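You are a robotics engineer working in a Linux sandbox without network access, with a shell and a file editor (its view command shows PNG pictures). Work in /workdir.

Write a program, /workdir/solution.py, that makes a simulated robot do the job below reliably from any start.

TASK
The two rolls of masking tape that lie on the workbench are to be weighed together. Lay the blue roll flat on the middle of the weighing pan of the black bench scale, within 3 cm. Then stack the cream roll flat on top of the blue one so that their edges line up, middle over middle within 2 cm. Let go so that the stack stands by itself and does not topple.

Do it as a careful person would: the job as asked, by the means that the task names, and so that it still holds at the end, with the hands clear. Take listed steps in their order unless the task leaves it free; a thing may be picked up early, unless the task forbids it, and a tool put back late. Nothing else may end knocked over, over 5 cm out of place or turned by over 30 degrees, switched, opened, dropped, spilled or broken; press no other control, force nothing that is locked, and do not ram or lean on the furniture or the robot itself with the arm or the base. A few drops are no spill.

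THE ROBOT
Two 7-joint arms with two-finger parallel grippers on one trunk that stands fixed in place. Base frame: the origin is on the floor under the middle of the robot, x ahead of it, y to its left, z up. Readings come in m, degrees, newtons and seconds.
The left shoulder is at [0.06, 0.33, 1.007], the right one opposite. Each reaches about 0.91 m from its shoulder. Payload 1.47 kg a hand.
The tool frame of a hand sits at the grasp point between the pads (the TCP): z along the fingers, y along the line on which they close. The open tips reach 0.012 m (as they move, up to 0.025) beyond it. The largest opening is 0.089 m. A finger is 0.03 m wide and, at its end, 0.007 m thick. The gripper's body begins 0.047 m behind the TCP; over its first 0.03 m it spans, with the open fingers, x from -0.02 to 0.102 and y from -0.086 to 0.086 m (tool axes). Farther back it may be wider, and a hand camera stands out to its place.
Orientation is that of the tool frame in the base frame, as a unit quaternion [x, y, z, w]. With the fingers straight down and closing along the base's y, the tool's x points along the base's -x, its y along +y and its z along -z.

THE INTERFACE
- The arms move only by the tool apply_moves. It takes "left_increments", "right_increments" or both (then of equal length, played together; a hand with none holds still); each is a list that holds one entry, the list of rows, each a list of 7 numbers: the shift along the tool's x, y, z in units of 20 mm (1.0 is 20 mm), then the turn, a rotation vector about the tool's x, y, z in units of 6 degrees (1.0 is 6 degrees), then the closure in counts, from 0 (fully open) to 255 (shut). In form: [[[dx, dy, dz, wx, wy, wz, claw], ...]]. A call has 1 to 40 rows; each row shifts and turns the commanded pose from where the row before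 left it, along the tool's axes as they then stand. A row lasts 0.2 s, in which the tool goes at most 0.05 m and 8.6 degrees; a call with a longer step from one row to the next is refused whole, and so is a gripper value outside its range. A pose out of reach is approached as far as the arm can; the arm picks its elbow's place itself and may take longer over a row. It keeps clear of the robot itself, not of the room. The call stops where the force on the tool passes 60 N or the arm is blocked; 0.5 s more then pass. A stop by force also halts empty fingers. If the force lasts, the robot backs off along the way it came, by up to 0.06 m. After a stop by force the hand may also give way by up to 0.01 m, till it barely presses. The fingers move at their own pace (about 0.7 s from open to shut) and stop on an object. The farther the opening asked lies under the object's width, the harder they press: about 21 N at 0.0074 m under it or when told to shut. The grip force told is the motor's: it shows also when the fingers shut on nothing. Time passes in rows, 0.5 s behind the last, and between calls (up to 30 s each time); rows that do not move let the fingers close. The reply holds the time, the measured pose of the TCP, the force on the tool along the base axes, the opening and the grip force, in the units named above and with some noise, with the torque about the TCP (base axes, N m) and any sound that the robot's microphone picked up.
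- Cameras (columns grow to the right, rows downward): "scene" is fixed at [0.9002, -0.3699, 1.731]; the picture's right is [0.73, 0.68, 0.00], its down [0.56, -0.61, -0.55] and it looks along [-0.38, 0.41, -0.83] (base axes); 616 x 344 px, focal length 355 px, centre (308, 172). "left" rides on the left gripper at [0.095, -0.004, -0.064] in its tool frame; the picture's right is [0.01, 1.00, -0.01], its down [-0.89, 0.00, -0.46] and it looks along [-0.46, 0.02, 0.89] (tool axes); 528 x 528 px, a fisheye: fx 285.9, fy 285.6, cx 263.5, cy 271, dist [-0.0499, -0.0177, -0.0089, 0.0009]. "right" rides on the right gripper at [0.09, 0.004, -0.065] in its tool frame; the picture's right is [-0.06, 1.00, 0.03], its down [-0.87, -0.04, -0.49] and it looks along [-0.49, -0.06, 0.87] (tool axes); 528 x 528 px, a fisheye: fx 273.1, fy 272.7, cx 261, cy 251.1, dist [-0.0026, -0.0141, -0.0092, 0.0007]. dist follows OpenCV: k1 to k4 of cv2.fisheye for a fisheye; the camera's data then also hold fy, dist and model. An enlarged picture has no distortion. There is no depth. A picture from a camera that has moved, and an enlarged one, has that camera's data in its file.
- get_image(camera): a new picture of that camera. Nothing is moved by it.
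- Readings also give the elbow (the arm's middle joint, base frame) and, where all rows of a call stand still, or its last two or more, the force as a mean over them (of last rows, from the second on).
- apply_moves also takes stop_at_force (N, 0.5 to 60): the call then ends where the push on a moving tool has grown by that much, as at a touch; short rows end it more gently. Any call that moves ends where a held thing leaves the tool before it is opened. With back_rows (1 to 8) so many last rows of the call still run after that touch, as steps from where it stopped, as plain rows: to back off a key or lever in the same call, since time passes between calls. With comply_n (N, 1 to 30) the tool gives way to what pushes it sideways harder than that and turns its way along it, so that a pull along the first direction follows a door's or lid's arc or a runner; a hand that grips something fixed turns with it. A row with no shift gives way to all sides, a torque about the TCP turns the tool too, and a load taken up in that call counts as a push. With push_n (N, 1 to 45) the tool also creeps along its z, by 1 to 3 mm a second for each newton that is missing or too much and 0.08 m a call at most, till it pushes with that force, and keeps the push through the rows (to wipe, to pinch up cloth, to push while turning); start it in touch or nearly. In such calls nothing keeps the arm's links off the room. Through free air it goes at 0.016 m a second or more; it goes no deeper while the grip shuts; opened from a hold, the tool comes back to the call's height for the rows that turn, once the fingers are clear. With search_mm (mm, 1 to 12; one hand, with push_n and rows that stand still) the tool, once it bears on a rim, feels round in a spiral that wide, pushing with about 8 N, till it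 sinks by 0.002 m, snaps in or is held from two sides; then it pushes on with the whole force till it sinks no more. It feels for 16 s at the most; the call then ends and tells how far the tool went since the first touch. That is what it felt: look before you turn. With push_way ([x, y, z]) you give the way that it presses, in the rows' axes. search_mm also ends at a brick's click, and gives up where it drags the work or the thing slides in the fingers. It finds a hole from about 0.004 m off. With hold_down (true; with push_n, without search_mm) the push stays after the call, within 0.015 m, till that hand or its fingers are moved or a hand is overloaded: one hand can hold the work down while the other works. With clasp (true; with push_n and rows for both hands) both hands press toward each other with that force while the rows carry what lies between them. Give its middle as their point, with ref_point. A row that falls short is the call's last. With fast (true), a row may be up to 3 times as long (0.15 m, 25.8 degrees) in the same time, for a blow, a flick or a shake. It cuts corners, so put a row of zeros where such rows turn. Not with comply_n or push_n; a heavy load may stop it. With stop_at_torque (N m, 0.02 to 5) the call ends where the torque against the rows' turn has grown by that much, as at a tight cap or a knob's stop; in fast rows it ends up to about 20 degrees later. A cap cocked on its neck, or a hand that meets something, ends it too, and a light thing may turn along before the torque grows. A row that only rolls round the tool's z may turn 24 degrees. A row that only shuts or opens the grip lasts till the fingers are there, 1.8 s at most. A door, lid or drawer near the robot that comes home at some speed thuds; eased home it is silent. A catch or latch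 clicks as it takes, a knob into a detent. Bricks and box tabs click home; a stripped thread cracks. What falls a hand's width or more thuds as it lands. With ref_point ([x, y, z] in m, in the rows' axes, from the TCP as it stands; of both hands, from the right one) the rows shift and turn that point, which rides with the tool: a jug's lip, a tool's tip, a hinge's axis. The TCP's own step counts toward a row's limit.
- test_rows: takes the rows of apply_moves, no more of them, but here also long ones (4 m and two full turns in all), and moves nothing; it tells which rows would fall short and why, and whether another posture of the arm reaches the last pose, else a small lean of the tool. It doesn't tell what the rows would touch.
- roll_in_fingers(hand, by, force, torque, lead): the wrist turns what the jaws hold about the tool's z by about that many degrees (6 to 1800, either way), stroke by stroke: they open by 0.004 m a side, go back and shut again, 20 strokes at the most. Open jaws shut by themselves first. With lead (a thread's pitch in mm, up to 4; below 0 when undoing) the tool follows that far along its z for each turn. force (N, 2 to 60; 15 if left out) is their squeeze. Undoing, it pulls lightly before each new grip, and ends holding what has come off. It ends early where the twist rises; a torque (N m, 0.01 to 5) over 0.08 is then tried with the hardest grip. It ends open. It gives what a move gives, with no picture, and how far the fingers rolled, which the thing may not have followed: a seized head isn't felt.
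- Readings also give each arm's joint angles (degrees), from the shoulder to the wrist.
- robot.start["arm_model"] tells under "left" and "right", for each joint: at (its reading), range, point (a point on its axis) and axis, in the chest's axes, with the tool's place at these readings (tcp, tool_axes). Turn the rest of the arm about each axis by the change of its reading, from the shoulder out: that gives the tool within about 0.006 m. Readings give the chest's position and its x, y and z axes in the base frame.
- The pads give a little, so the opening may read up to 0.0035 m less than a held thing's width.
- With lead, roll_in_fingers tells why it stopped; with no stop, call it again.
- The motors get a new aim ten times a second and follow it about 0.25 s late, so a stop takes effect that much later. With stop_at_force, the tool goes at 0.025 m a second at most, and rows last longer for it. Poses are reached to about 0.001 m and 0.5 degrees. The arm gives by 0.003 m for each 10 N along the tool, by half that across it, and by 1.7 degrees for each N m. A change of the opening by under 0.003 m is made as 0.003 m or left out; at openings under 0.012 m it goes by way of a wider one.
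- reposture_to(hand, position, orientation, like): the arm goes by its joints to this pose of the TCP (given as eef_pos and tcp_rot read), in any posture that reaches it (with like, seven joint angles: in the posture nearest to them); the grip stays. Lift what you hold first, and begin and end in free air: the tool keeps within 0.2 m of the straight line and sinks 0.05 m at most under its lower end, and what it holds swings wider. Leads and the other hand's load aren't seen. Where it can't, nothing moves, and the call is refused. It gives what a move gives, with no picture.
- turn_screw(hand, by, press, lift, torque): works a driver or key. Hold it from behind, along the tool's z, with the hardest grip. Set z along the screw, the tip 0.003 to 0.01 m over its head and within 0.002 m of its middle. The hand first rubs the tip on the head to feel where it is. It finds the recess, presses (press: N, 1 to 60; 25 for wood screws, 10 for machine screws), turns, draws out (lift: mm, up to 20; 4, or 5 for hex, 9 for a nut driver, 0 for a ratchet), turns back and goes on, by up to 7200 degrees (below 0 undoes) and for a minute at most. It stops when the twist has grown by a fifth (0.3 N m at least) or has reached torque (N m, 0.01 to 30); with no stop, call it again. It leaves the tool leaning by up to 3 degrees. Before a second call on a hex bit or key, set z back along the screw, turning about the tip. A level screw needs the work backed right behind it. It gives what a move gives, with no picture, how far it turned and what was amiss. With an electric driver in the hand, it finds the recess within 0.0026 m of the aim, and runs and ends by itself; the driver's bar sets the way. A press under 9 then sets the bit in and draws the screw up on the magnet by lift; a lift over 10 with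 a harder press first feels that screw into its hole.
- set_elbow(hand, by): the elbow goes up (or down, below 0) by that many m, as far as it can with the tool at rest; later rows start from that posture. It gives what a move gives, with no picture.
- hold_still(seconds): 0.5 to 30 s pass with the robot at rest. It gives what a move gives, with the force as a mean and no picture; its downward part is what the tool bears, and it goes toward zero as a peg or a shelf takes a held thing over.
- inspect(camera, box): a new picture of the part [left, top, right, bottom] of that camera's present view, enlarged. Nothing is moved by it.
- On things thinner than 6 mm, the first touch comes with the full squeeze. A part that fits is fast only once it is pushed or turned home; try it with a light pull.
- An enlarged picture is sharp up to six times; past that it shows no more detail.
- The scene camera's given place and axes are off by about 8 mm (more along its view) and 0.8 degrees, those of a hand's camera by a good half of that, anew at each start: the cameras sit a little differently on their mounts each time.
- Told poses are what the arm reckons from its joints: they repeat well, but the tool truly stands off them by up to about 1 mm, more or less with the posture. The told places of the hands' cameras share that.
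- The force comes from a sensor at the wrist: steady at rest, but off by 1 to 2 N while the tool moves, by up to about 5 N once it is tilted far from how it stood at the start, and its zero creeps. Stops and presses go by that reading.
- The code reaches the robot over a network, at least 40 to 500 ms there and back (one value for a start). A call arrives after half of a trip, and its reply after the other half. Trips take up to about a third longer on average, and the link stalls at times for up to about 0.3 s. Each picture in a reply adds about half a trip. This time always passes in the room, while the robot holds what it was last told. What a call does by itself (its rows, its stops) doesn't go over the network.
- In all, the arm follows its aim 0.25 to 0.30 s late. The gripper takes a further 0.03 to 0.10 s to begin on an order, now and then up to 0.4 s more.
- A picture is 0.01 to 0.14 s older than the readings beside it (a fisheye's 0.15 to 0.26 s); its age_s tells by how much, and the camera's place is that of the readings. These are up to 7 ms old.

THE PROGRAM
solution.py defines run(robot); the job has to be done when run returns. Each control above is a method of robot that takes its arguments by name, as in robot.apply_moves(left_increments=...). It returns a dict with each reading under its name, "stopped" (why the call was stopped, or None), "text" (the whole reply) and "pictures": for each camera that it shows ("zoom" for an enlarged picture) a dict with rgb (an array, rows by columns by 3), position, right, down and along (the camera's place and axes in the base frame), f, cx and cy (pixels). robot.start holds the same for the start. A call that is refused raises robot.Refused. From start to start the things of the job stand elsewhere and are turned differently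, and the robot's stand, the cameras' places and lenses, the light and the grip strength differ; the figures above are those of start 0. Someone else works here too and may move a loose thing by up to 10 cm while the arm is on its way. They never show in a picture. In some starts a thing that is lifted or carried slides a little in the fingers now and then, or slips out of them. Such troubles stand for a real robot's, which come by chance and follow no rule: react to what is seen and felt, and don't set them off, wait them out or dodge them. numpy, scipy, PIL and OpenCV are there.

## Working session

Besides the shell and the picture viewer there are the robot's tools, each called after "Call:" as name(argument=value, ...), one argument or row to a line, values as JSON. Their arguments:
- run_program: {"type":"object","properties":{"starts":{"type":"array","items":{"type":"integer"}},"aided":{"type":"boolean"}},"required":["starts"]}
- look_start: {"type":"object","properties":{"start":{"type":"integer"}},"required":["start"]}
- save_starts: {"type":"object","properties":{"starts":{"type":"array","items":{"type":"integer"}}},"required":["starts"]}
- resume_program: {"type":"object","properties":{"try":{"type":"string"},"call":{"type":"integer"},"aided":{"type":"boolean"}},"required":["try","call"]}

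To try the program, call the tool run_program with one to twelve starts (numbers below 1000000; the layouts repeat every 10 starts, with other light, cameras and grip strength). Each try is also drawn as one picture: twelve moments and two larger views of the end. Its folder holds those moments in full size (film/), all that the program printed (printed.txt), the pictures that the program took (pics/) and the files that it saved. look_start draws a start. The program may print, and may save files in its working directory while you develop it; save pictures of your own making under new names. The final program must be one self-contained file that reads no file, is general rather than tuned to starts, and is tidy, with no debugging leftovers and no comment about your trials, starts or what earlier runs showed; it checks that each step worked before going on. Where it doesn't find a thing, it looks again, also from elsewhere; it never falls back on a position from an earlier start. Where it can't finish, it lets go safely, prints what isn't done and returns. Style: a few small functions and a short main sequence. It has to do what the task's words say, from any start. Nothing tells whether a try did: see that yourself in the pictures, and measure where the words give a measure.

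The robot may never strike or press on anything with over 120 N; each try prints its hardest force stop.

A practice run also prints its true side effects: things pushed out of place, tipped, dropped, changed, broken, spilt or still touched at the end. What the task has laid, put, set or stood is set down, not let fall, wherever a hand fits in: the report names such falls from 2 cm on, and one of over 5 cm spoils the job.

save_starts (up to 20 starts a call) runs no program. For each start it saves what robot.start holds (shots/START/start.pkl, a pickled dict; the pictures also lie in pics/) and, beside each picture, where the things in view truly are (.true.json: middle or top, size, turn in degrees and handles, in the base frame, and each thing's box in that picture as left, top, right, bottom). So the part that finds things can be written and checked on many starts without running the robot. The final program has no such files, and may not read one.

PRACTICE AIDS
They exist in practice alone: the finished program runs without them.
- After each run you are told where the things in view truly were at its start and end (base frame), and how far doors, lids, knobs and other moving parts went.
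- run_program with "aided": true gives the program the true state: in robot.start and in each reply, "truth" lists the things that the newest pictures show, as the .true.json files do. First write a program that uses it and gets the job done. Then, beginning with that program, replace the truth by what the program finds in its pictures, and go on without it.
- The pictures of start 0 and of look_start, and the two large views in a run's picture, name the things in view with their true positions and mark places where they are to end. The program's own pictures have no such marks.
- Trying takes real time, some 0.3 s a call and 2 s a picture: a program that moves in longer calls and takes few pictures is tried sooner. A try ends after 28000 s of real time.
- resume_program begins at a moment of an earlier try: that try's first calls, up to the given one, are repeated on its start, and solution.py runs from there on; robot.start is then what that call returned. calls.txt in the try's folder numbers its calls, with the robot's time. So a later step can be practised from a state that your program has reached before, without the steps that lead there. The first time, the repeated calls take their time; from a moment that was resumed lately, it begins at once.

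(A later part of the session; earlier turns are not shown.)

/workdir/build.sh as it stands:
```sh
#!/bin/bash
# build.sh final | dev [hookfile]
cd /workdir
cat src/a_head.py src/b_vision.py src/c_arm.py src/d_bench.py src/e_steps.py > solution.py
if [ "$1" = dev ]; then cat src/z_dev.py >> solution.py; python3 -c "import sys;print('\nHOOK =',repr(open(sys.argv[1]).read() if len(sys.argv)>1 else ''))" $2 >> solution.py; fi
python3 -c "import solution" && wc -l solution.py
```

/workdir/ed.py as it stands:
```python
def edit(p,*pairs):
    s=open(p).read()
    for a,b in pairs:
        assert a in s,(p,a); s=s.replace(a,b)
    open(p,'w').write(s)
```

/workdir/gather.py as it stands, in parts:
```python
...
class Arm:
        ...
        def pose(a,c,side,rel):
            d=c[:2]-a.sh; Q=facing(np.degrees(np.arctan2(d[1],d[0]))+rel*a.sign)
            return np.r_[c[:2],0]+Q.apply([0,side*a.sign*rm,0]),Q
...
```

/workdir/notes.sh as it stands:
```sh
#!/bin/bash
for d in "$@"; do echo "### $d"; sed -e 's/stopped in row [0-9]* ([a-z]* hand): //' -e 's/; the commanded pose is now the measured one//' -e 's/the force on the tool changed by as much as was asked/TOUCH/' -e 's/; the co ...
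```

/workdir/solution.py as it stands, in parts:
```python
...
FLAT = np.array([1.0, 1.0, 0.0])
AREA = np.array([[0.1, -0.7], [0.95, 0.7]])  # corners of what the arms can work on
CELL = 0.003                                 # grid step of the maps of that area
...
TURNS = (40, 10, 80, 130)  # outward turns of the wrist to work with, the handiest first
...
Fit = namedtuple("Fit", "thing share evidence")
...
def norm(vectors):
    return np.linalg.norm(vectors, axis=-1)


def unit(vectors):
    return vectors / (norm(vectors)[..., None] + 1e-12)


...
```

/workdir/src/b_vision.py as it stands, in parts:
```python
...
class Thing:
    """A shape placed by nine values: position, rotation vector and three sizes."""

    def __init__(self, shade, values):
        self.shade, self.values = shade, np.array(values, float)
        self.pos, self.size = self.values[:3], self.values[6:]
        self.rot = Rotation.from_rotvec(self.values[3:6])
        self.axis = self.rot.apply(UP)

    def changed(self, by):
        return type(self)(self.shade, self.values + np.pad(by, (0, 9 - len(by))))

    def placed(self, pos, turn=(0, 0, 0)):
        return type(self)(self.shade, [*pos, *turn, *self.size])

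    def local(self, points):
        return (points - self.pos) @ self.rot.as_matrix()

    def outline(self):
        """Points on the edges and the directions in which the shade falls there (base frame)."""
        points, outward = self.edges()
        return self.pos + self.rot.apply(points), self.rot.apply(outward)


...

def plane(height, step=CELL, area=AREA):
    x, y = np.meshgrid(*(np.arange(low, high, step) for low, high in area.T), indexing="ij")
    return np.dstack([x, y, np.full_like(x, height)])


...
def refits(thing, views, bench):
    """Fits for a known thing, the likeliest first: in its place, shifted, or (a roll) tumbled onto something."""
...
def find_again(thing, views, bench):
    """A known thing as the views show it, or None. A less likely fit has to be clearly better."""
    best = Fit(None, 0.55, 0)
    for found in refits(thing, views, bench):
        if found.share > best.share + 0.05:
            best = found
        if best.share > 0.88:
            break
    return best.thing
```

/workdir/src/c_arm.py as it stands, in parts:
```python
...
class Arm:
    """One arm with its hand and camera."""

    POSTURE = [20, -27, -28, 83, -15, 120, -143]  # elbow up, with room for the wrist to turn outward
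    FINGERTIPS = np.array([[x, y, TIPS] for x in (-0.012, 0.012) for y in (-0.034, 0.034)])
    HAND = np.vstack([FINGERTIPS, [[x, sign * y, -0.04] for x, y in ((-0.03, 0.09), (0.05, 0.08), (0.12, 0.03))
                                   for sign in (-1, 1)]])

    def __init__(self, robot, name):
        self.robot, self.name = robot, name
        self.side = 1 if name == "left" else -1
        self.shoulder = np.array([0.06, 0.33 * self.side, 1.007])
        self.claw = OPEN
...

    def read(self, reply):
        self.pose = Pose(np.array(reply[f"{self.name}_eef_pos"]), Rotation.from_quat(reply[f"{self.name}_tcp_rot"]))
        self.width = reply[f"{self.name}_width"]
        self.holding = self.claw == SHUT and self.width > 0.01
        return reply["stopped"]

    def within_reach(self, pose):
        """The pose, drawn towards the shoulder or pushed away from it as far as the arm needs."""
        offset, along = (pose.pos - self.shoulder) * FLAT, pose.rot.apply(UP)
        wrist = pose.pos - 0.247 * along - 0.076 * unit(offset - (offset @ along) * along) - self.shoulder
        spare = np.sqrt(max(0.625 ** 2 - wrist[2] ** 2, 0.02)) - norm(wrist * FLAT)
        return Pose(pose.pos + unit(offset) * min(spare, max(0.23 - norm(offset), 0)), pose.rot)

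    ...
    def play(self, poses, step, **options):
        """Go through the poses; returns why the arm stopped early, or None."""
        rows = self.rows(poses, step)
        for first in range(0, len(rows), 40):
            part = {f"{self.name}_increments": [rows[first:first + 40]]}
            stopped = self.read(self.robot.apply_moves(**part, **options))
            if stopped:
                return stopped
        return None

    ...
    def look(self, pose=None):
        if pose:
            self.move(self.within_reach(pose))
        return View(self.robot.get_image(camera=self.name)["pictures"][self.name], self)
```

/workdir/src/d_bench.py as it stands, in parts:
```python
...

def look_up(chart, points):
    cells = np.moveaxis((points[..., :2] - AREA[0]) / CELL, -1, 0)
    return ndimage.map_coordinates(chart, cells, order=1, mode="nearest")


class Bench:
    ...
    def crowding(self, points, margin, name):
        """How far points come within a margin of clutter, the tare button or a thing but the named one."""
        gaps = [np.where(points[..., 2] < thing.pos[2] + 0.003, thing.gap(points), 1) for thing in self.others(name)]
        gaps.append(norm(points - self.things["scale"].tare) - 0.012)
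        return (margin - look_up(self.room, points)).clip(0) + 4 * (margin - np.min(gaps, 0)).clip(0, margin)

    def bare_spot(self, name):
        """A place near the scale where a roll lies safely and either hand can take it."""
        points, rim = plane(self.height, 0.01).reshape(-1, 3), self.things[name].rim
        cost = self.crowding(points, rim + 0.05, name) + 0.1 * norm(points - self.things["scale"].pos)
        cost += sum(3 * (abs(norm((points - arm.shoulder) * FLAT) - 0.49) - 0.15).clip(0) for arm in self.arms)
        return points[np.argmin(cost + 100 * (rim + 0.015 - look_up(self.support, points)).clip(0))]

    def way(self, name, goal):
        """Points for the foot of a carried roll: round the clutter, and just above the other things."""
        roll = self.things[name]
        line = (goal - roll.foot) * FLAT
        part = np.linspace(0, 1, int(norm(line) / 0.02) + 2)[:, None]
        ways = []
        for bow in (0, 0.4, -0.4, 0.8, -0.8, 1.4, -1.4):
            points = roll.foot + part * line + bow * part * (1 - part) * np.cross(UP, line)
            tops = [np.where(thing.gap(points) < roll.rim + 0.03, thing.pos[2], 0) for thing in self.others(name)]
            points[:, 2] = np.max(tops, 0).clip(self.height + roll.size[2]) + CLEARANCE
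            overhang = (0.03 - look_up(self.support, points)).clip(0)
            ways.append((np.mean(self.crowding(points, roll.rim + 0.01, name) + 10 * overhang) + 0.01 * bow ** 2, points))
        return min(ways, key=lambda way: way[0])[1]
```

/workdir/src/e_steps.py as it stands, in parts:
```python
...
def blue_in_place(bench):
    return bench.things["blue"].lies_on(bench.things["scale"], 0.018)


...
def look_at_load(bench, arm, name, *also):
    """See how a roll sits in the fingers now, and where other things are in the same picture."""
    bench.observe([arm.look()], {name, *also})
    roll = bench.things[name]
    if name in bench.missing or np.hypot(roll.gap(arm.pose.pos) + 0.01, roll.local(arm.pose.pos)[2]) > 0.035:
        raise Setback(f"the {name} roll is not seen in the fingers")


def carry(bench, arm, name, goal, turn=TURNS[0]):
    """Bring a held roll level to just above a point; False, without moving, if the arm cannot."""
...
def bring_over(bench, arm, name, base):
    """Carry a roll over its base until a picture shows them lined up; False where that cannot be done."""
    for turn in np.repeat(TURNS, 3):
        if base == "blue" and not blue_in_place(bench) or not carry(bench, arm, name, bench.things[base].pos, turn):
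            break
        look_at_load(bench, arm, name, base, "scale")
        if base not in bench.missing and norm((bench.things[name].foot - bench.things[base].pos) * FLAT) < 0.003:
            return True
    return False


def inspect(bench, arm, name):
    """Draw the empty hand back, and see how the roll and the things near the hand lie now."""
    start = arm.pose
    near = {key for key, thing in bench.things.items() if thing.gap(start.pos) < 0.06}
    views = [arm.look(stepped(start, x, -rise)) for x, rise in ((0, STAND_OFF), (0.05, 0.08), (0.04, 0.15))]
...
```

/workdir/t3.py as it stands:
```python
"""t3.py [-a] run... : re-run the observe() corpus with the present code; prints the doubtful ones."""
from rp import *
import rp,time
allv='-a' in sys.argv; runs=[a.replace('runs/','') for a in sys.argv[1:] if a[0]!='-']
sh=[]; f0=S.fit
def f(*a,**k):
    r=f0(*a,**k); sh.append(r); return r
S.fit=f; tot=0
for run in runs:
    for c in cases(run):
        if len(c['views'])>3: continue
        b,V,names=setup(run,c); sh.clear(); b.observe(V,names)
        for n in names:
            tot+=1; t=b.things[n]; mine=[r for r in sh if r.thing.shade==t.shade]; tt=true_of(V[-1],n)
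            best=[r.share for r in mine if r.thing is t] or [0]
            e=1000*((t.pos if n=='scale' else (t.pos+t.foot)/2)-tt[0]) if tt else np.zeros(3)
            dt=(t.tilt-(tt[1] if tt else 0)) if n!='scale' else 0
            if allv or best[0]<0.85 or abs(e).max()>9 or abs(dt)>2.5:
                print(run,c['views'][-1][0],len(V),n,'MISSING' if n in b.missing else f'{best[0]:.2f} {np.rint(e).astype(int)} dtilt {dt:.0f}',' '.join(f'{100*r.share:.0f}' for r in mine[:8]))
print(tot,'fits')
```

```bash
cd /workdir && cp -r src src_bak009 && cat > e3.py <<'EOF'
from ed import edit
edit('src/b_vision.py',
('''    """A shape placed by nine values: position, rotation vector and three sizes."""
''','''    """A shape placed by nine values: position, rotation vector and three sizes.
    SHIFTED, TUMBLED and UNKNOWN tell by about how much a fit may change each of them."""
'''),
('''    """A known thing as the views show it, or None. A less likely fit has to be clearly better."""
    best = Fit(None, 0.55, 0)
    for found in refits(thing, views, bench):
        if found.share > best.share + 0.05:
            best = found
        if best.share > 0.88:
            break
    return best.thing
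''','''    """A known thing as the views show it, or None. A less likely or more distant fit has to be clearly better."""
    best, bar = None, 0.6
    for found in refits(thing, views, bench):
        score = found.share - np.clip(norm(found.thing.pos - thing.pos) - 0.1, 0, 0.1) * 2
        if score > bar:
            best, bar = found.thing, score + 0.05
            if found.share > 0.88:
                break
    return best
'''),
('''def plane(height, step=CELL, area=AREA):
''','''def plane(height, step=CELL, area=AREA):
    """A level grid of points."""
'''))
edit('src/c_arm.py',
('''    FINGERTIPS =''','''    SPAN, WRIST_BEHIND, WRIST_ASIDE = 0.625, 0.247, 0.076  # from shoulder to wrist, and from there to the TCP
    FINGERTIPS ='''),
('''        wrist = pose.pos - 0.247 * along - 0.076 * unit(offset - (offset @ along) * along) - self.shoulder
        spare = np.sqrt(max(0.625 ** 2 - wrist[2] ** 2, 0.02)) - norm(wrist * FLAT)
''','''        aside = unit(offset - (offset @ along) * along)
        wrist = pose.pos - self.WRIST_BEHIND * along - self.WRIST_ASIDE * aside - self.shoulder
        spare = np.sqrt(max(self.SPAN ** 2 - wrist[2] ** 2, 0.02)) - norm(wrist * FLAT)
'''),
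('''    def read(self, reply):
''','''    def read(self, reply):
        """Take over the readings of a reply; returns why its call was stopped, or None."""
'''))
edit('src/d_bench.py',
('''def look_up(chart, points):
''','''def look_up(chart, points):
    """What a map of the area holds at these points."""
'''),
('''        cost = self.crowding(points, rim + 0.05, name) + 0.1 * norm(points - self.things["scale"].pos)
''','''        margin = 0.12 if self.missing else 0.05
        cost = self.crowding(points, rim + margin, name) + 0.1 * norm(points - self.things["scale"].pos)
'''),
('''            ways.append((np.mean(self.crowding(points, roll.rim + 0.01, name) + 10 * overhang) + 0.01 * bow ** 2, points))
''','''            risk = np.mean(self.crowding(points, roll.rim + 0.01, name) + 10 * overhang)
            ways.append((risk + 0.01 * bow ** 2, points))
'''))
edit('src/e_steps.py',
('''    """Carry a roll over its base until a picture shows them lined up; False where that cannot be done."""
    for turn in np.repeat(TURNS, 3):
        if base == "blue" and not blue_in_place(bench) or not carry(bench, arm, name, bench.things[base].pos, turn):
            break
        look_at_load(bench, arm, name, base, "scale")
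        if base not in bench.missing and norm((bench.things[name].foot - bench.things[base].pos) * FLAT) < 0.003:
            return True
    return False
''','''    """Carry a roll over its base until a picture shows them lined up; False where that cannot be done.
    A base that is not seen is looked for with another turn of the wrist."""
    for turn in TURNS:
        for _ in range(3):
            ready = base == "scale" or blue_in_place(bench)
            if not (ready and carry(bench, arm, name, bench.things[base].pos, turn)):
                return False
            look_at_load(bench, arm, name, base, "scale")
            if base in bench.missing:
                break
            if norm((bench.things[name].foot - bench.things[base].pos) * FLAT) < 0.003:
                return True
    return False
'''))
EOF
python3 e3.py && ./build.sh final && awk 'length>120' solution.py; python3 -m pyflakes solution.py 2>&1 | head; time python3 t3.py runs/007* runs/008* | cut -c1-120 | tail -50
```

```text
772 solution.py
python3.13: No module named pyflakes
007_start23 35 1 blue 1.00 [  0   1 -10] dtilt 0 100
007_start23 37 1 blue 1.00 [  1   1 -10] dtilt 0 100
007_start27 35 1 blue 1.00 [ -3  -4 -11] dtilt 0 100
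007_start27 37 1 blue 1.00 [ -3  -5 -11] dtilt 0 100
007_start34 84 1 scale 0.83 [-4  5 -1] dtilt 0 83 82 73 27 27 45
007_start35 35 1 blue 1.00 [  5  -1 -10] dtilt 0 100
007_start35 37 1 blue 1.00 [  6  -1 -10] dtilt 0 100
008_start40 45 1 scale 0.98 [-9 -2  3] dtilt 0 98
008_start40 57 3 scale 0.99 [-10  -2   3] dtilt 0 99
008_start40 71 1 blue 0.79 [-5 -1 -1] dtilt 0 79 79 79 3 16 79 79 39
008_start40 79 3 scale 0.97 [-9 -1  1] dtilt 0 97
008_start40 140 1 scale 0.98 [-9 -1  0] dtilt 0 98
008_start40 149 3 scale 1.00 [-10  -1  -1] dtilt 0 100
008_start40 165 1 scale 0.98 [-9  0  0] dtilt 0 98
008_start40 173 3 cream 0.92 [-9 -1 -1] dtilt 0 92
008_start40 173 3 scale 0.98 [-10  -1   0] dtilt 0 98
008_start44 37 1 blue 1.00 [ 30 -21  -2] dtilt 1 100
008_start44 156 1 cream 0.85 [3 1 1] dtilt 0 85 85 80 42 52 40 48 54
008_start47 35 1 blue 1.00 [ -3 -10  -2] dtilt 0 7 6 12 100
008_start47 42 3 blue 1.00 [-4 -9 -3] dtilt 0 100
008_start48 93 3 blue 0.69 [ 4 -4 -3] dtilt -2 6 6 57 44 45 36 69 69
399 fits
real	0m44.321s
user	0m43.278s
sys	0m1.080s
```

```bash
cd /workdir && ./build.sh final && grep -c -E "truth|HOOK|pickle" solution.py; W=150 ./notes.sh 008_start44 | sed -n 2,6p
```

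```text
772 solution.py
0
[ 30 t= 38.5] stock 0.932 blue [ 0.735 -0.194 0.946] tilt 1 err [ 2 -2 2] tt 0 | cream [0.567 0.047 0.944] tilt 0 err [ 3 -3 0] tt 0 | scale [0.683 0.
[ 31 t= 38.5] == GRASP blue -> scale right [ 0.697 -0.225 0.962] [-50. -1. -0.]
[ 35 t= 58.9] observe 1 blue [ 0.734 -0.192 0.942] tilt 1 err [ 1 0 -2] tt 0 b100
[ 37 t= 60.2] observe 1 blue [ 0.714 -0.178 0.942] tilt 1 err [ 30 -21 -2] tt 0 b100
[ 39 t= 61.4] observe 1 blue [ 0.673 -0.15 0.941] tilt 0 err [-1 0 -3] tt 0 b1 b3 b22 b100
```

Call:
run_program(
  starts=[1100,1101,1102,1103,1104,1105,1106,1107,1108,1109],
)

```text
start 1100: the program ran to its end; ended at 156 s after 107 calls; force stops 0; side effects: none; picture: runs/010_start1100/film.png
truly, at the start (base frame, m): masking tape middle [0.605, 0.072, 0.941], turned 4.0 degrees; bench scale pan top [0.663, 0.248, 0.947], turned -89.0 degrees; masking tape middle [0.687, -0.177, 0.941], turned -134.0 degrees; bench scale tare button middle [0.554, 0.188, 0.948], slid to -0.0 (shut 0.0, open 0.002); lid middle [0.628, 0.491, 1.185], turned -62.0 degrees; bench scale middle [0.644, 0.248, 0.938], turned -89.0 degrees
truly, at the end (base frame, m): masking tape middle [0.662, 0.247, 0.96], turned -10.0 degrees; bench scale pan top [0.663, 0.248, 0.947], turned -89.0 degrees; masking tape middle [0.665, 0.248, 0.987], turned -86.0 degrees; lid middle [0.628, 0.491, 1.185], turned -62.0 degrees; deionised water bottle middle [0.628, 0.491, 1.06], turned -62.0 degrees
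truly, parts that move: bench scale tare button slides from 0 (shut) to 2 (open) mm: -0 at the start, -0 to -0 on the way, -0 at the end
Done: the blue roll lies on the middle of the pan, the cream roll on it.

start 1101: the program ran to its end; ended at 208 s after 143 calls; force stops 0; side effects: none; picture: runs/010_start1101/film.png
truly, at the start (base frame, m): masking tape middle [0.733, -0.145, 0.942], turned 9.0 degrees; bench scale pan top [0.678, 0.137, 0.948], turned -90.0 degrees; masking tape middle [0.588, -0.24, 0.942], turned 154.0 degrees; bench scale tare button middle [0.567, 0.079, 0.949], slid to -0.0 (shut 0.0, open 0.002); bench scale middle [0.659, 0.137, 0.939], turned -90.0 degrees; lid middle [0.612, 0.362, 1.164], turned -94.0 degrees; motor oil bottle middle [0.612, 0.362, 1.05], turned -94.0 degrees
truly, at the end (base frame, m): masking tape middle [0.675, 0.137, 0.961], turned 83.0 degrees; bench scale pan top [0.678, 0.137, 0.948], turned -90.0 degrees; masking tape middle [0.675, 0.137, 0.988], turned -161.0 degrees; lid middle [0.612, 0.362, 1.164], turned -94.0 degrees; motor oil bottle middle [0.612, 0.362, 1.05], turned -94.0 degrees
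truly, parts that move: bench scale tare button slides from 0 (shut) to 2 (open) mm: -0 at the start, -0 to -0 on the way, -0 at the end
Looking again: the blue roll is not where it was.
Done: the blue roll lies on the middle of the pan, the cream roll on it.

start 1102: the program ran to its end; ended at 145 s after 97 calls; force stops 0; side effects: none; picture: runs/010_start1102/film.png
truly, at the start (base frame, m): masking tape middle [0.391, 0.107, 0.843], turned 98.0 degrees; bench scale pan top [0.346, 0.28, 0.849], turned -90.0 degrees; masking tape middle [0.296, -0.005, 0.843], turned -52.0 degrees; lid middle [0.478, 0.495, 0.968], turned 168.0 degrees; jointing paste tube middle [0.628, -0.004, 0.844], turned -104.0 degrees; bench scale middle [0.329, 0.28, 0.84], turned -90.0 degrees; measuring beaker middle [0.483, -0.219, 0.855], turned -45.0 degrees; bench scale tare button middle [0.248, 0.228, 0.85], slid to -0.0 (shut 0.0, open 0.002); yellow spout middle [0.626, 0.101, 0.837], turned -121.0 degrees; red screwdriver middle [0.677, 0.019, 0.838], turned 98.0 degrees; yellow oil can middle [0.693, 0.092, 0.86], turned 24.0 degrees; penetrating oil can middle [0.478, 0.495, 0.903], turned 168.0 degrees; oily rag middle [0.698, 0.017, 0.834], its own corners [[0.563, 0.128, 0.832], [0.569, -0.156, 0.832], [0.887, -0.02, 0.832], [0.757, 0.209, 0.833]], 100% lying open; black pump head middle [0.718, 0.077, 0.856], turned 24.0 degrees; oil can trigger middle [0.747, 0.063, 0.88], turned to -0.0 degrees (shut 0.0, open 12.0); crumpled tissue middle [0.723, -0.128, 0.839], its own corners [[0.695, -0.103, 0.833], [0.702, -0.138, 0.834], [0.747, -0.168, 0.833], [0.729, -0.099, 0.834]], 91% lying open
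truly, at the end (base frame, m): masking tape middle [0.343, 0.279, 0.86], turned 90.0 degrees; bench scale pan top [0.346, 0.28, 0.849], turned -90.0 degrees; masking tape middle [0.344, 0.279, 0.884], turned -9.0 degrees; lid middle [0.478, 0.495, 0.968], turned 168.0 degrees; penetrating oil can middle [0.478, 0.495, 0.903], turned 168.0 degrees
truly, parts that move: bench scale tare button slides from 0 (shut) to 2 (open) mm: -0 at the start, -0 to -0 on the way, -0 at the end; oil can trigger turns from 0 (shut) to 12 (open) degrees: -0 at the start, -0 to -0 on the way, -0 at the end; pump outlet turns from 0 (shut) to 4 (open) degrees: -0 at the start, -0 to -0 on the way, -0 at the end; bud box lid turns from 0 (shut) to 115 (open) degrees: -0 at the start, -0 to -0 on the way, -0 at the end
Looking again: the blue roll is not where it was.
Done: the blue roll lies on the middle of the pan, the cream roll on it.

start 1103: the program ran to its end; ended at 133 s after 92 calls; force stops 0; side effects: none; picture: runs/010_start1103/film.png
truly, at the start (base frame, m): masking tape middle [0.446, -0.12, 0.932], turned 81.0 degrees; bench scale pan top [0.396, 0.258, 0.938], turned -89.0 degrees; masking tape middle [0.297, -0.066, 0.932], turned -63.0 degrees; measuring beaker middle [0.595, -0.329, 0.945], turned -142.0 degrees; cross-head screwdriver middle [0.752, -0.29, 0.931], turned 38.0 degrees; bench scale tare button middle [0.289, 0.198, 0.939], slid to -0.0 (shut 0.0, open 0.002); bench scale middle [0.377, 0.258, 0.929], turned -89.0 degrees; green bottle cap middle [0.811, -0.502, 1.088], turned -157.0 degrees; steel flat bar middle [0.582, -0.592, 0.925], turned -122.0 degrees; lid middle [0.643, 0.278, 1.085], turned 160.0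 degrees; black cover plate middle [0.798, -0.222, 0.92], turned -88.0 degrees; machine oil bottle middle [0.811, -0.502, 1.007], turned -157.0 degrees; thickest hex key middle [0.803, -0.153, 0.923], turned 4.0 degrees; crumpled tissue middle [0.8, -0.153, 0.928], its own corners [[0.769, -0.125, 0.921], [0.775, -0.164, 0.921], [0.824, -0.199, 0.921], [0.807, -0.122, 0.921]], 91% lying open; penetrating oil can middle [0.643, 0.278, 1.007], turned 160.0 degrees; thin hex key middle [0.902, -0.241, 0.922], turned 109.0 degrees
truly, at the end (base frame, m): masking tape middle [0.394, 0.259, 0.951], turned 118.0 degrees; bench scale pan top [0.396, 0.258, 0.938], turned -89.0 degrees; masking tape middle [0.396, 0.258, 0.977], turned -14.0 degrees; funnel middle [0.481, 0.587, 0.984], turned 151.0 degrees; bench scale middle [0.377, 0.258, 0.929], turned -89.0 degrees; lid middle [0.643, 0.278, 1.085], turned 160.0 degrees
truly, parts that move: bench scale tare button slides from 0 (shut) to 2 (open) mm: -0 at the start, -0 to -0 on the way, -0 at the end
Looking again: the blue roll is not where it was.
Done: the blue roll lies on the middle of the pan, the cream roll on it.

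start 1104: the program ran to its end; ended at 200 s after 104 calls; force stops 0; side effects: none; picture: runs/010_start1104/film.png
truly, at the start (base frame, m): masking tape middle [0.733, -0.192, 0.944], turned -43.0 degrees; bench scale pan top [0.687, 0.249, 0.949], turned -87.0 degrees; masking tape middle [0.564, 0.05, 0.944], turned 76.0 degrees; bench scale tare button middle [0.581, 0.186, 0.95], slid to -0.0 (shut 0.0, open 0.002); vice screw bar middle [0.481, -0.737, 0.979], turned to -0.0 degrees (shut 0.0, open 200.0); lid middle [0.656, -0.471, 1.14], turned 140.0 degrees; vice jaw middle [0.559, -0.731, 1.004], slid to -0.0 (shut 0.0, open 0.084); motor oil bottle middle [0.656, -0.471, 1.039], turned 140.0 degrees; bench scale middle [0.668, 0.248, 0.94], turned -87.0 degrees; lid middle [0.629, 0.46, 1.185], turned -31.0 degrees; deionised water bottle middle [0.629, 0.46, 1.062], turned -31.0 degrees
truly, at the end (base frame, m): masking tape middle [0.683, 0.251, 0.962], turned 4.0 degrees; bench scale pan top [0.687, 0.249, 0.949], turned -87.0 degrees; masking tape middle [0.684, 0.251, 0.989], turned 86.0 degrees; lid middle [0.629, 0.46, 1.185], turned -31.0 degrees; lid middle [0.656, -0.471, 1.14], turned 140.0 degrees; deionised water bottle middle [0.629, 0.46, 1.062], turned -31.0 degrees; vice screw bar middle [0.481, -0.737, 0.979], turned to -0.0 degrees (shut 0.0, open 200.0); motor oil bottle middle [0.656, -0.471, 1.039], turned 140.0 degrees
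truly, parts that move: bench scale tare button slides from 0 (shut) to 2 (open) mm: -0 at the start, -0 to -0 on the way, -0 at the end; vice screw bar turns from 0 (shut) to 200 (open) degrees: -0 at the start, -0 to -0 on the way, -0 at the end; vice jaw slides from 0 (shut) to 84 (open) mm: -0 at the start, -0 to -0 on the way, -0 at the end
Done: the blue roll lies on the middle of the pan, the cream roll on it.

start 1105: the program ran to its end; ended at 156 s after 84 calls; force stops 0; side effects: none; picture: runs/010_start1105/film.png
truly, at the start (base frame, m): masking tape middle [0.48, -0.155, 0.937], turned 179.0 degrees; bench scale pan top [0.406, 0.124, 0.943], turned -92.0 degrees; masking tape middle [0.251, -0.269, 0.937], turned -65.0 degrees; bench scale tare button middle [0.296, 0.069, 0.944], slid to -0.0 (shut 0.0, open 0.002); bench scale middle [0.387, 0.124, 0.933], turned -92.0 degrees; lid middle [0.306, -0.535, 1.165], turned -125.0 degrees; motor oil bottle middle [0.306, -0.535, 1.048], turned -125.0 degrees; lid middle [0.638, 0.223, 1.162], turned 132.0 degrees; measuring beaker middle [0.461, -0.5, 0.95], turned -95.0 degrees; deionised water bottle middle [0.638, 0.223, 1.047], turned 132.0 degrees; cross-head screwdriver middle [0.679, -0.355, 0.936], turned 8.0 degrees
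truly, at the end (base frame, m): masking tape middle [0.404, 0.124, 0.956], turned -152.0 degrees; bench scale pan top [0.406, 0.124, 0.943], turned -92.0 degrees; masking tape middle [0.405, 0.125, 0.982], turned -28.0 degrees; lid middle [0.306, -0.535, 1.165], turned -125.0 degrees; motor oil bottle middle [0.306, -0.535, 1.048], turned -125.0 degrees; measuring beaker middle [0.461, -0.5, 0.95], turned -95.0 degrees; steel flat bar middle [0.439, -0.69, 0.93], turned -127.0 degrees; lid middle [0.638, 0.223, 1.162], turned 132.0 degrees
truly, parts that move: bench scale tare button slides from 0 (shut) to 2 (open) mm: -0 at the start, -0 to -0 on the way, -0 at the end
Done: the blue roll lies on the middle of the pan, the cream roll on it.

start 1106: the program ran to its end; ended at 138 s after 95 calls; force stops 0; side effects: none; picture: runs/010_start1106/film.png
truly, at the start (base frame, m): masking tape middle [0.477, 0.111, 0.836], turned -143.0 degrees; bench scale pan top [0.466, 0.318, 0.841], turned -105.0 degrees; masking tape middle [0.457, -0.071, 0.836], turned -145.0 degrees; lid middle [0.625, 0.523, 1.018], turned 95.0 degrees; measuring beaker middle [0.551, -0.26, 0.848], turned -155.0 degrees; bench scale middle [0.45, 0.323, 0.833], turned -105.0 degrees; bench scale tare button middle [0.358, 0.294, 0.842], slid to -0.0 (shut 0.0, open 0.002); motor oil bottle middle [0.625, 0.523, 0.925], turned 95.0 degrees; jointing paste tube middle [0.691, -0.029, 0.837], turned -113.0 degrees; cross-head screwdriver middle [0.716, -0.26, 0.835], turned 20.0 degrees; red screwdriver middle [0.743, -0.015, 0.83], turned 89.0 degrees; yellow spout middle [0.706, 0.075, 0.829], turned -130.0 degrees; crumpled tissue middle [0.766, -0.167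, 0.832], its own corners [[0.742, -0.139, 0.826], [0.743, -0.174, 0.826], [0.783, -0.211, 0.825], [0.776, -0.14, 0.826]], 91% lying open; thickest hex key middle [0.77, -0.167, 0.828], turned -3.0 degrees; oily rag middle [0.764, -0.02, 0.826], its own corners [[0.648, 0.112, 0.825], [0.609, -0.17, 0.825], [0.945, -0.086, 0.825], [0.853, 0.162, 0.825]], 100% lying open; yellow oil can middle [0.771, 0.055, 0.853], turned 16.0 degrees
truly, at the end (base frame, m): masking tape middle [0.464, 0.32, 0.853], turned -116.0 degrees; bench scale pan top [0.466, 0.318, 0.841], turned -105.0 degrees; masking tape middle [0.465, 0.321, 0.876], turned -102.0 degrees; lid middle [0.625, 0.523, 1.018], turned 95.0 degrees
truly, parts that move: bench scale tare button slides from 0 (shut) to 2 (open) mm: -0 at the start, -0 to -0 on the way, -0 at the end; oil can trigger turns from 0 (shut) to 12 (open) degrees: -0 at the start, -0 to -0 on the way, -0 at the end; bud box lid turns from 0 (shut) to 115 (open) degrees: -0 at the start, -0 to -0 on the way, -0 at the end
Looking again: the cream roll is not where it was.
Done: the blue roll lies on the middle of the pan, the cream roll on it.

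start 1107: the program ran to its end; ended at 277 s after 171 calls; force stops 0; side effects: none; picture: runs/010_start1107/film.png
truly, at the start (base frame, m): masking tape middle [0.33, -0.239, 0.845], turned 102.0 degrees; bench scale pan top [0.408, 0.203, 0.85], turned -88.0 degrees; masking tape middle [0.455, -0.087, 0.845], turned -80.0 degrees; bench scale tare button middle [0.311, 0.147, 0.851], slid to -0.0 (shut 0.0, open 0.002); bench scale middle [0.391, 0.202, 0.842], turned -88.0 degrees; lid middle [0.437, -0.422, 1.033], turned 117.0 degrees; motor oil bottle middle [0.437, -0.422, 0.937], turned 117.0 degrees; measuring beaker middle [0.54, -0.376, 0.857], turned -117.0 degrees; cross-head screwdriver middle [0.644, -0.304, 0.844], turned -6.0 degrees; yellow spout middle [0.663, 0.047, 0.839], turned -125.0 degrees; metal bottle cap middle [0.704, 0.13, 0.841], turned -90.0 degrees; jointing paste tube middle [0.656, -0.059, 0.846], turned -109.0 degrees; yellow oil can middle [0.729, 0.032, 0.862], turned 21.0 degrees
truly, at the end (base frame, m): masking tape middle [0.406, 0.203, 0.862], turned 158.0 degrees; bench scale pan top [0.408, 0.203, 0.85], turned -88.0 degrees; masking tape middle [0.408, 0.207, 0.886], turned -61.0 degrees; lid middle [0.437, -0.422, 1.033], turned 117.0 degrees; motor oil bottle middle [0.437, -0.422, 0.937], turned 117.0 degrees
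truly, parts that move: bench scale tare button slides from 0 (shut) to 2 (open) mm: -0 at the start, -0 to -0 on the way, -0 at the end; oil can trigger turns from 0 (shut) to 12 (open) degrees: -0 at the start, -0 to -0 on the way, -0 at the end; pump outlet turns from 0 (shut) to 4 (open) degrees: -0 at the start, -0 to -0 on the way, -0 at the end; bud box lid turns from 0 (shut) to 115 (open) degrees: -0 at the start, -0 to -0 on the way, -0 at the end
Looking again: the cream roll is not where it was.
Done: the blue roll lies on the middle of the pan, the cream roll on it.

start 1108: the program ran to its end; ended at 200 s after 127 calls; force stops 0; side effects: none; picture: runs/010_start1108/film.png
truly, at the start (base frame, m): masking tape middle [0.729, -0.137, 0.952], turned 84.0 degrees; bench scale pan top [0.669, 0.157, 0.958], turned -87.0 degrees; masking tape middle [0.578, -0.258, 0.952], turned -72.0 degrees; bench scale tare button middle [0.561, 0.091, 0.959], slid to -0.0 (shut 0.0, open 0.002); bench scale middle [0.65, 0.156, 0.949], turned -87.0 degrees
truly, at the end (base frame, m): masking tape middle [0.663, 0.157, 0.972], turned 115.0 degrees; bench scale pan top [0.669, 0.157, 0.958], turned -87.0 degrees; masking tape middle [0.664, 0.159, 0.999], turned -34.0 degrees
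truly, parts that move: bench scale tare button slides from 0 (shut) to 2 (open) mm: -0 at the start, -0 to -0 on the way, -0 at the end
Looking again: the right hand stopped short (stopped in row 11 (right hand): the held thing left the tool; the commanded pose is now the measured one).
Done: the blue roll lies on the middle of the pan, the cream roll on it.

start 1109: the program ran to its end; ended at 149 s after 95 calls; force stops 0; side effects: none; picture: runs/010_start1109/film.png
truly, at the start (base frame, m): masking tape middle [0.549, -0.199, 0.821], turned -89.0 degrees; bench scale pan top [0.495, 0.197, 0.826], turned -81.0 degrees; masking tape middle [0.437, 0.021, 0.821], turned 130.0 degrees; bench scale tare button middle [0.408, 0.132, 0.827], slid to -0.0 (shut 0.0, open 0.002); bench scale middle [0.479, 0.195, 0.817], turned -81.0 degrees; lid middle [0.605, -0.43, 1.001], turned -17.0 degrees; motor oil bottle middle [0.605, -0.43, 0.908], turned -17.0 degrees
truly, at the end (base frame, m): masking tape middle [0.495, 0.2, 0.837], turned -47.0 degrees; bench scale pan top [0.495, 0.197, 0.826], turned -81.0 degrees; masking tape middle [0.496, 0.202, 0.861], turned 136.0 degrees; lid middle [0.605, -0.43, 1.001], turned -17.0 degrees
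truly, parts that move: bench scale tare button slides from 0 (shut) to 2 (open) mm: -0 at the start, -0 to -0 on the way, -0 at the end
Looking again: the blue roll is not where it was.
Done: the blue roll lies on the middle of the pan, the cream roll on it.
```

View /workdir/runs/010_start1107/film.png

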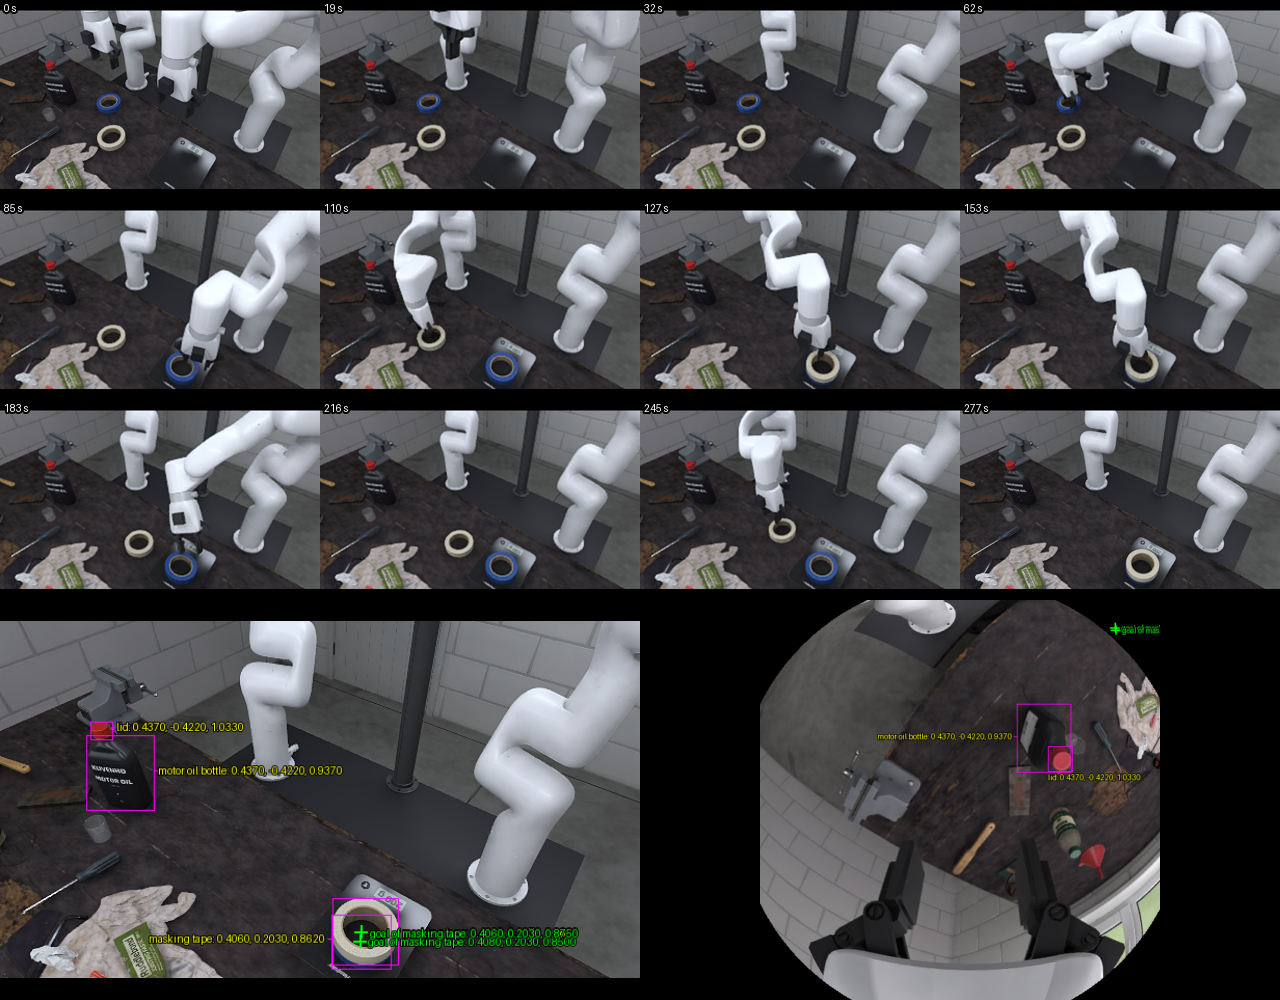

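```bash
cd /workdir && ls runs/010_start1107 runs/010_start1107/pics | tr '\n' ' '; echo; cut -c1-60 runs/010_start1107/calls.txt | sed -n 28,171p | awk '{printf "%s; ", $0}' | sed 's/apply_moves/am/g;s/get_image/gi/g;s/  */ /g' | cut -c1-5000
```

```text
runs/010_start1107: calls.txt film film.png pics printed.txt solution.py  runs/010_start1107/pics: 000_left.json 000_left.png 000_right.json 000_right.png 000_scene.json 000_scene.png 009_left.json 009_left.png 011_left.json 011_left.png 013_left.json 013_left.png 016_left.json 016_left.png 018_left.json 018_left.png 024_right.json 024_right.png 027_right.json 027_right.png 029_right.json 029_right.png 031_right.json 031_right.png 034_right.json 034_right.png 043_left.json 043_left.png 049_left.json 049_left.png 053_left.json 053_left.png 058_left.json 058_left.png 060_left.json 060_left.png 062_left.json 062_left.png 071_right.json 071_right.png 073_right.json 073_right.png 079_right.json 079_right.png 083_right.json 083_right.png 086_right.json 086_right.png 091_right.json 091_right.png 093_right.json 093_right.png 095_right.json 095_right.png 104_right.json 104_right.png 109_right.json 109_right.png 116_right.json 116_right.png 118_right.json 118_right.png 120_right.json 120_right.png 129_left.json 129_left.png 131_left.json 131_left.png 133_left.json 133_left.png 138_left.json 138_left.png 141_left.json 141_left.png 144_left.json 144_left.png 149_left.json 149_left.png 151_left.json 151_left.png 153_left.json 153_left.png 161_right.json 161_right.png 165_right.json 165_right.png 167_right.json 167_right.png 169_right.json 169_right.png 177_right.json 177_right.png 182_right.json 182_right.png 186_right.json 186_right.png 189_right.json 189_right.png 193_right.json 193_right.png 195_right.json 195_right.png 197_right.json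 197_right.png 
28 39.0 s gi; 29 40.4 s am; 30 42.1 s reposture_to; 31 53.2 s test_rows; 32 54.8 s am; 33 61.6 s am; 34 62.8 s am; 35 63.0 s gi; 36 68.3 s am; 37 69.5 s am; 38 71.0 s am; 39 72.4 s am; 40 72.6 s gi; 41 73.0 s test_rows; 42 78.8 s am; 43 79.1 s gi; 44 81.8 s am; 45 83.4 s am; 46 84.8 s am; 47 85.1 s gi; 48 86.7 s am; 49 86.9 s gi; 50 88.6 s am; 51 88.9 s gi; 52 91.7 s am; 53 94.0 s reposture_to; 54 94.3 s test_rows; 55 95.9 s am; 56 101.3 s am; 57 102.5 s am; 58 102.7 s gi; 59 104.1 s am; 60 104.3 s gi; 61 109.6 s am; 62 110.8 s am; 63 112.5 s am; 64 113.9 s am; 65 114.2 s gi; 66 114.6 s test_rows; 67 119.3 s am; 68 119.5 s gi; 69 120.0 s test_rows; 70 121.5 s am; 71 121.8 s gi; 72 124.0 s am; 73 125.6 s am; 74 126.9 s am; 75 127.2 s gi; 76 128.6 s am; 77 128.8 s gi; 78 130.6 s am; 79 130.9 s gi; 80 134.3 s am; 81 136.8 s reposture_to; 82 137.1 s test_rows; 83 139.3 s am; 84 145.5 s am; 85 146.7 s am; 86 146.9 s gi; 87 151.7 s am; 88 153.3 s am; 89 154.7 s am; 90 154.9 s gi; 91 155.6 s test_rows; 92 159.2 s am; 93 163.0 s am; 94 164.7 s am; 95 166.0 s am; 96 166.4 s gi; 97 168.0 s am; 98 168.3 s gi; 99 170.1 s am; 100 170.3 s gi; 101 173.4 s am; 102 175.9 s reposture_to; 103 176.2 s test_rows; 104 178.2 s am; 105 183.2 s am; 106 184.4 s am; 107 184.6 s gi; 108 187.3 s am; 109 187.6 s gi; 110 189.0 s am; 111 189.3 s gi; 112 193.8 s am; 113 195.4 s am; 114 196.8 s am; 115 197.0 s gi; 116 197.4 s test_rows; 117 199.0 s am; 118 199.3 s gi; 119 199.8 s test_rows; 120 201.1 s am; 121 201.4 s gi; 122 204.3 s am; 123 205.6 s am; 124 207.0 s am; 125 207.3 s gi; 126 208.8 s am; 127 209.1 s gi; 128 210.9 s am; 129 211.1 s gi; 130 213.9 s am; 131 216.0 s reposture_to; 132 216.4 s test_rows; 133 218.4 s am; 134 224.4 s am; 135 225.6 s am; 136 225.9 s gi; 137 227.4 s am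; 138 228.8 s am; 139 229.0 s gi; 140 230.6 s am; 141 230.9 s gi; 142 232.7 s am; 143 232.9 s gi; 144 235.6 s am; 145 237.4 s reposture_to; 146 237.8 s test_rows; 147 238.9 s am; 148 244.7 s am; 149 245.9 s am; 150 246.1 s gi; 151 251.2 s am; 152 252.3 s am; 153 253.9 s am; 154 255.3 s am; 155 255.6 s gi; 156 256.0 s test_rows; 157 259.8 s am; 158 260.1 s gi; 159 260.5 s test_rows; 160 261.9 s am; 161 262.2 s gi; 162 264.3 s am; 163 265.9 s am; 164 267.3 s am; 165 267.6 s gi; 166 269.1 s am; 167 269.4 s gi; 168 271.1 s am; 169 271.4 s gi; 170 274.6 s am; 171 277.1 s reposture_to; 
```

```bash
cd /workdir && cp solution.py solution_v1.py && ./build.sh dev
```

```text
871 solution.py
```

Call:
run_program(
  starts=[1107],
  aided=true,
)

```text
start 1107: the program ran to its end; ended at 163 s after 95 calls; force stops 0; side effects: none; picture: runs/011_start1107/film.png
truly, at the start (base frame, m): masking tape middle [0.33, -0.239, 0.845], turned 102.0 degrees; bench scale pan top [0.408, 0.203, 0.85], turned -88.0 degrees; masking tape middle [0.455, -0.087, 0.845], turned -80.0 degrees; bench scale tare button middle [0.311, 0.147, 0.851], slid to -0.0 (shut 0.0, open 0.002); bench scale middle [0.391, 0.202, 0.842], turned -88.0 degrees; lid middle [0.437, -0.422, 1.033], turned 117.0 degrees; motor oil bottle middle [0.437, -0.422, 0.937], turned 117.0 degrees; measuring beaker middle [0.54, -0.376, 0.857], turned -117.0 degrees; cross-head screwdriver middle [0.644, -0.304, 0.844], turned -6.0 degrees; yellow spout middle [0.663, 0.047, 0.839], turned -125.0 degrees; metal bottle cap middle [0.704, 0.13, 0.841], turned -90.0 degrees; jointing paste tube middle [0.656, -0.059, 0.846], turned -109.0 degrees; yellow oil can middle [0.729, 0.032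, 0.862], turned 21.0 degrees
truly, at the end (base frame, m): masking tape middle [0.404, 0.204, 0.862], turned 156.0 degrees; bench scale pan top [0.408, 0.203, 0.85], turned -88.0 degrees; masking tape middle [0.408, 0.209, 0.886], turned -60.0 degrees; lid middle [0.437, -0.422, 1.033], turned 117.0 degrees; motor oil bottle middle [0.437, -0.422, 0.937], turned 117.0 degrees
truly, parts that move: bench scale tare button slides from 0 (shut) to 2 (open) mm: -0 at the start, -0 to -0 on the way, -0 at the end; oil can trigger turns from 0 (shut) to 12 (open) degrees: -0 at the start, -0 to -0 on the way, -0 at the end; pump outlet turns from 0 (shut) to 4 (open) degrees: -0 at the start, -0 to -0 on the way, -0 at the end
Looking again: the blue roll is not where it was.
Done: the blue roll lies on the middle of the pan, the cream roll on it.
```

```bash
cd /workdir && W=420 ./notes.sh 011_start1107 | sed -e 's/tilt 0 //g;s/ tt 0//g' | head -32
```

```text
### 011_start1107
[ 30 t= 43.6] stock 0.836 blue [ 0.332 -0.239 0.843] err [ 2 0 -2] | cream [ 0.455 -0.086 0.845] err [0 1 0] | scale [0.407 0.206 0.852] err [-1 3 2] b99 b99 b0 c100 c35 c100 c32 l98 l76 l76 l42 l94 l82 l57 l77 [[47.6, 15.2, 23.0], [44.5, 20.0, 21.5], [206.5, 163.9, 18.0]]
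[ 31 t= 43.6] == GRASP blue -> scale left [ 0.348 -0.197 0.861] [-20. -0. 0.]
[ 35 t= 64.1] observe 1 blue [ 0.292 -0.304 0.844] err [ 1 -2 -1] b4 b8 b9 b100
[ 42 t= 71.0] observe 3 blue [ 0.292 -0.303 0.843] err [ 1 -1 -2] b100
[ 45 t= 77.3] == GRASP blue -> scale left [ 0.314 -0.264 0.861] [-30. 0. 0.]
[ 49 t= 88.0] observe 1 blue [ 0.294 -0.303 0.844] err [ 3 -1 -1] b100
[ 50 t= 93.7] stopped left TOUCH [0.3159, -0.2656, 0.8552] [0.1, 0.4, 0.5] 0.0539
[ 52 t= 96.4] bench 0.8328 left eye 0.0025
[ 54 t= 97.8] observe 1 blue [ 0.298 -0.302 0.885] err [ 2 -1 0] b100
[ 56 t=104.8] carry blue [0.407 0.206 0.849] True [20. 0. -0.] 0.0183
[ 57 t=104.8] observe 1 blue [0.405 0.206 0.884] err [1 2 1] | scale [0.406 0.205 0.85 ] err [-2 2 0] b100 l93
[ 58 t=108.0] stopped left TOUCH [0.3893, 0.2431, 0.8786] [0.2, 0.1, 0.0] 0.0183
[ 65 t=114.8] observe 3 blue [0.406 0.206 0.862] err [2 2 0] | scale [0.406 0.206 0.851] err [-2 3 1] b96 l95
[ 68 t=120.2] == GRASP cream -> blue right [ 0.448 -0.13 0.861] [-10. 0. 0.]
[ 72 t=129.8] observe 1 cream [ 0.455 -0.09 0.844] err [ 0 -3 -1] c99
[ 74 t=131.4] observe 1 cream [ 0.455 -0.09 0.844] err [ 0 -3 -1] c100
[ 75 t=136.9] stopped right TOUCH [0.4474, -0.134, 0.8556] [-0.4, 0.2, 0.2] 0.0539
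[ 77 t=139.7] bench 0.833 right eye -0.0021
[ 79 t=141.1] observe 1 cream [ 0.452 -0.098 0.886] err [-2 -6 1] c96
[ 81 t=146.4] carry cream [0.406 0.206 0.874] True [10. -0. 0.] 0.0192
[ 82 t=146.4] observe 1 blue [0.407 0.202 0.858] err [ 3 -2 -4] | cream [0.405 0.205 0.901] err [-1 -7 1] | scale [0.408 0.2 0.847] err [ 0 -3 -3] c97 b100 l62 l95
[ 84 t=148.5] carry cream [0.407 0.202 0.869] True [10. -0. 0.] 0.0192
[ 85 t=148.5] observe 1 blue [0.407 0.202 0.858] err [ 3 -2 -4] | cream [0.407 0.202 0.896] err [-1 -6 0] | scale [0.408 0.2 0.846] err [ 0 -3 -4] c93 b100 l95
[ 86 t=151.1] stopped right TOUCH [0.4155, 0.1666, 0.902] [0.0, 0.3, -0.2] 0.0192
[ 93 t=157.7] observe 3 blue [0.407 0.204 0.857] err [ 3 0 -5] | cream [0.408 0.205 0.885] err [ 0 -4 -1] | scale [0.408 0.202 0.846] err [ 0 -1 -4] c90 b94 l96
[ 95 t=162.7] END cpu 12.9
```

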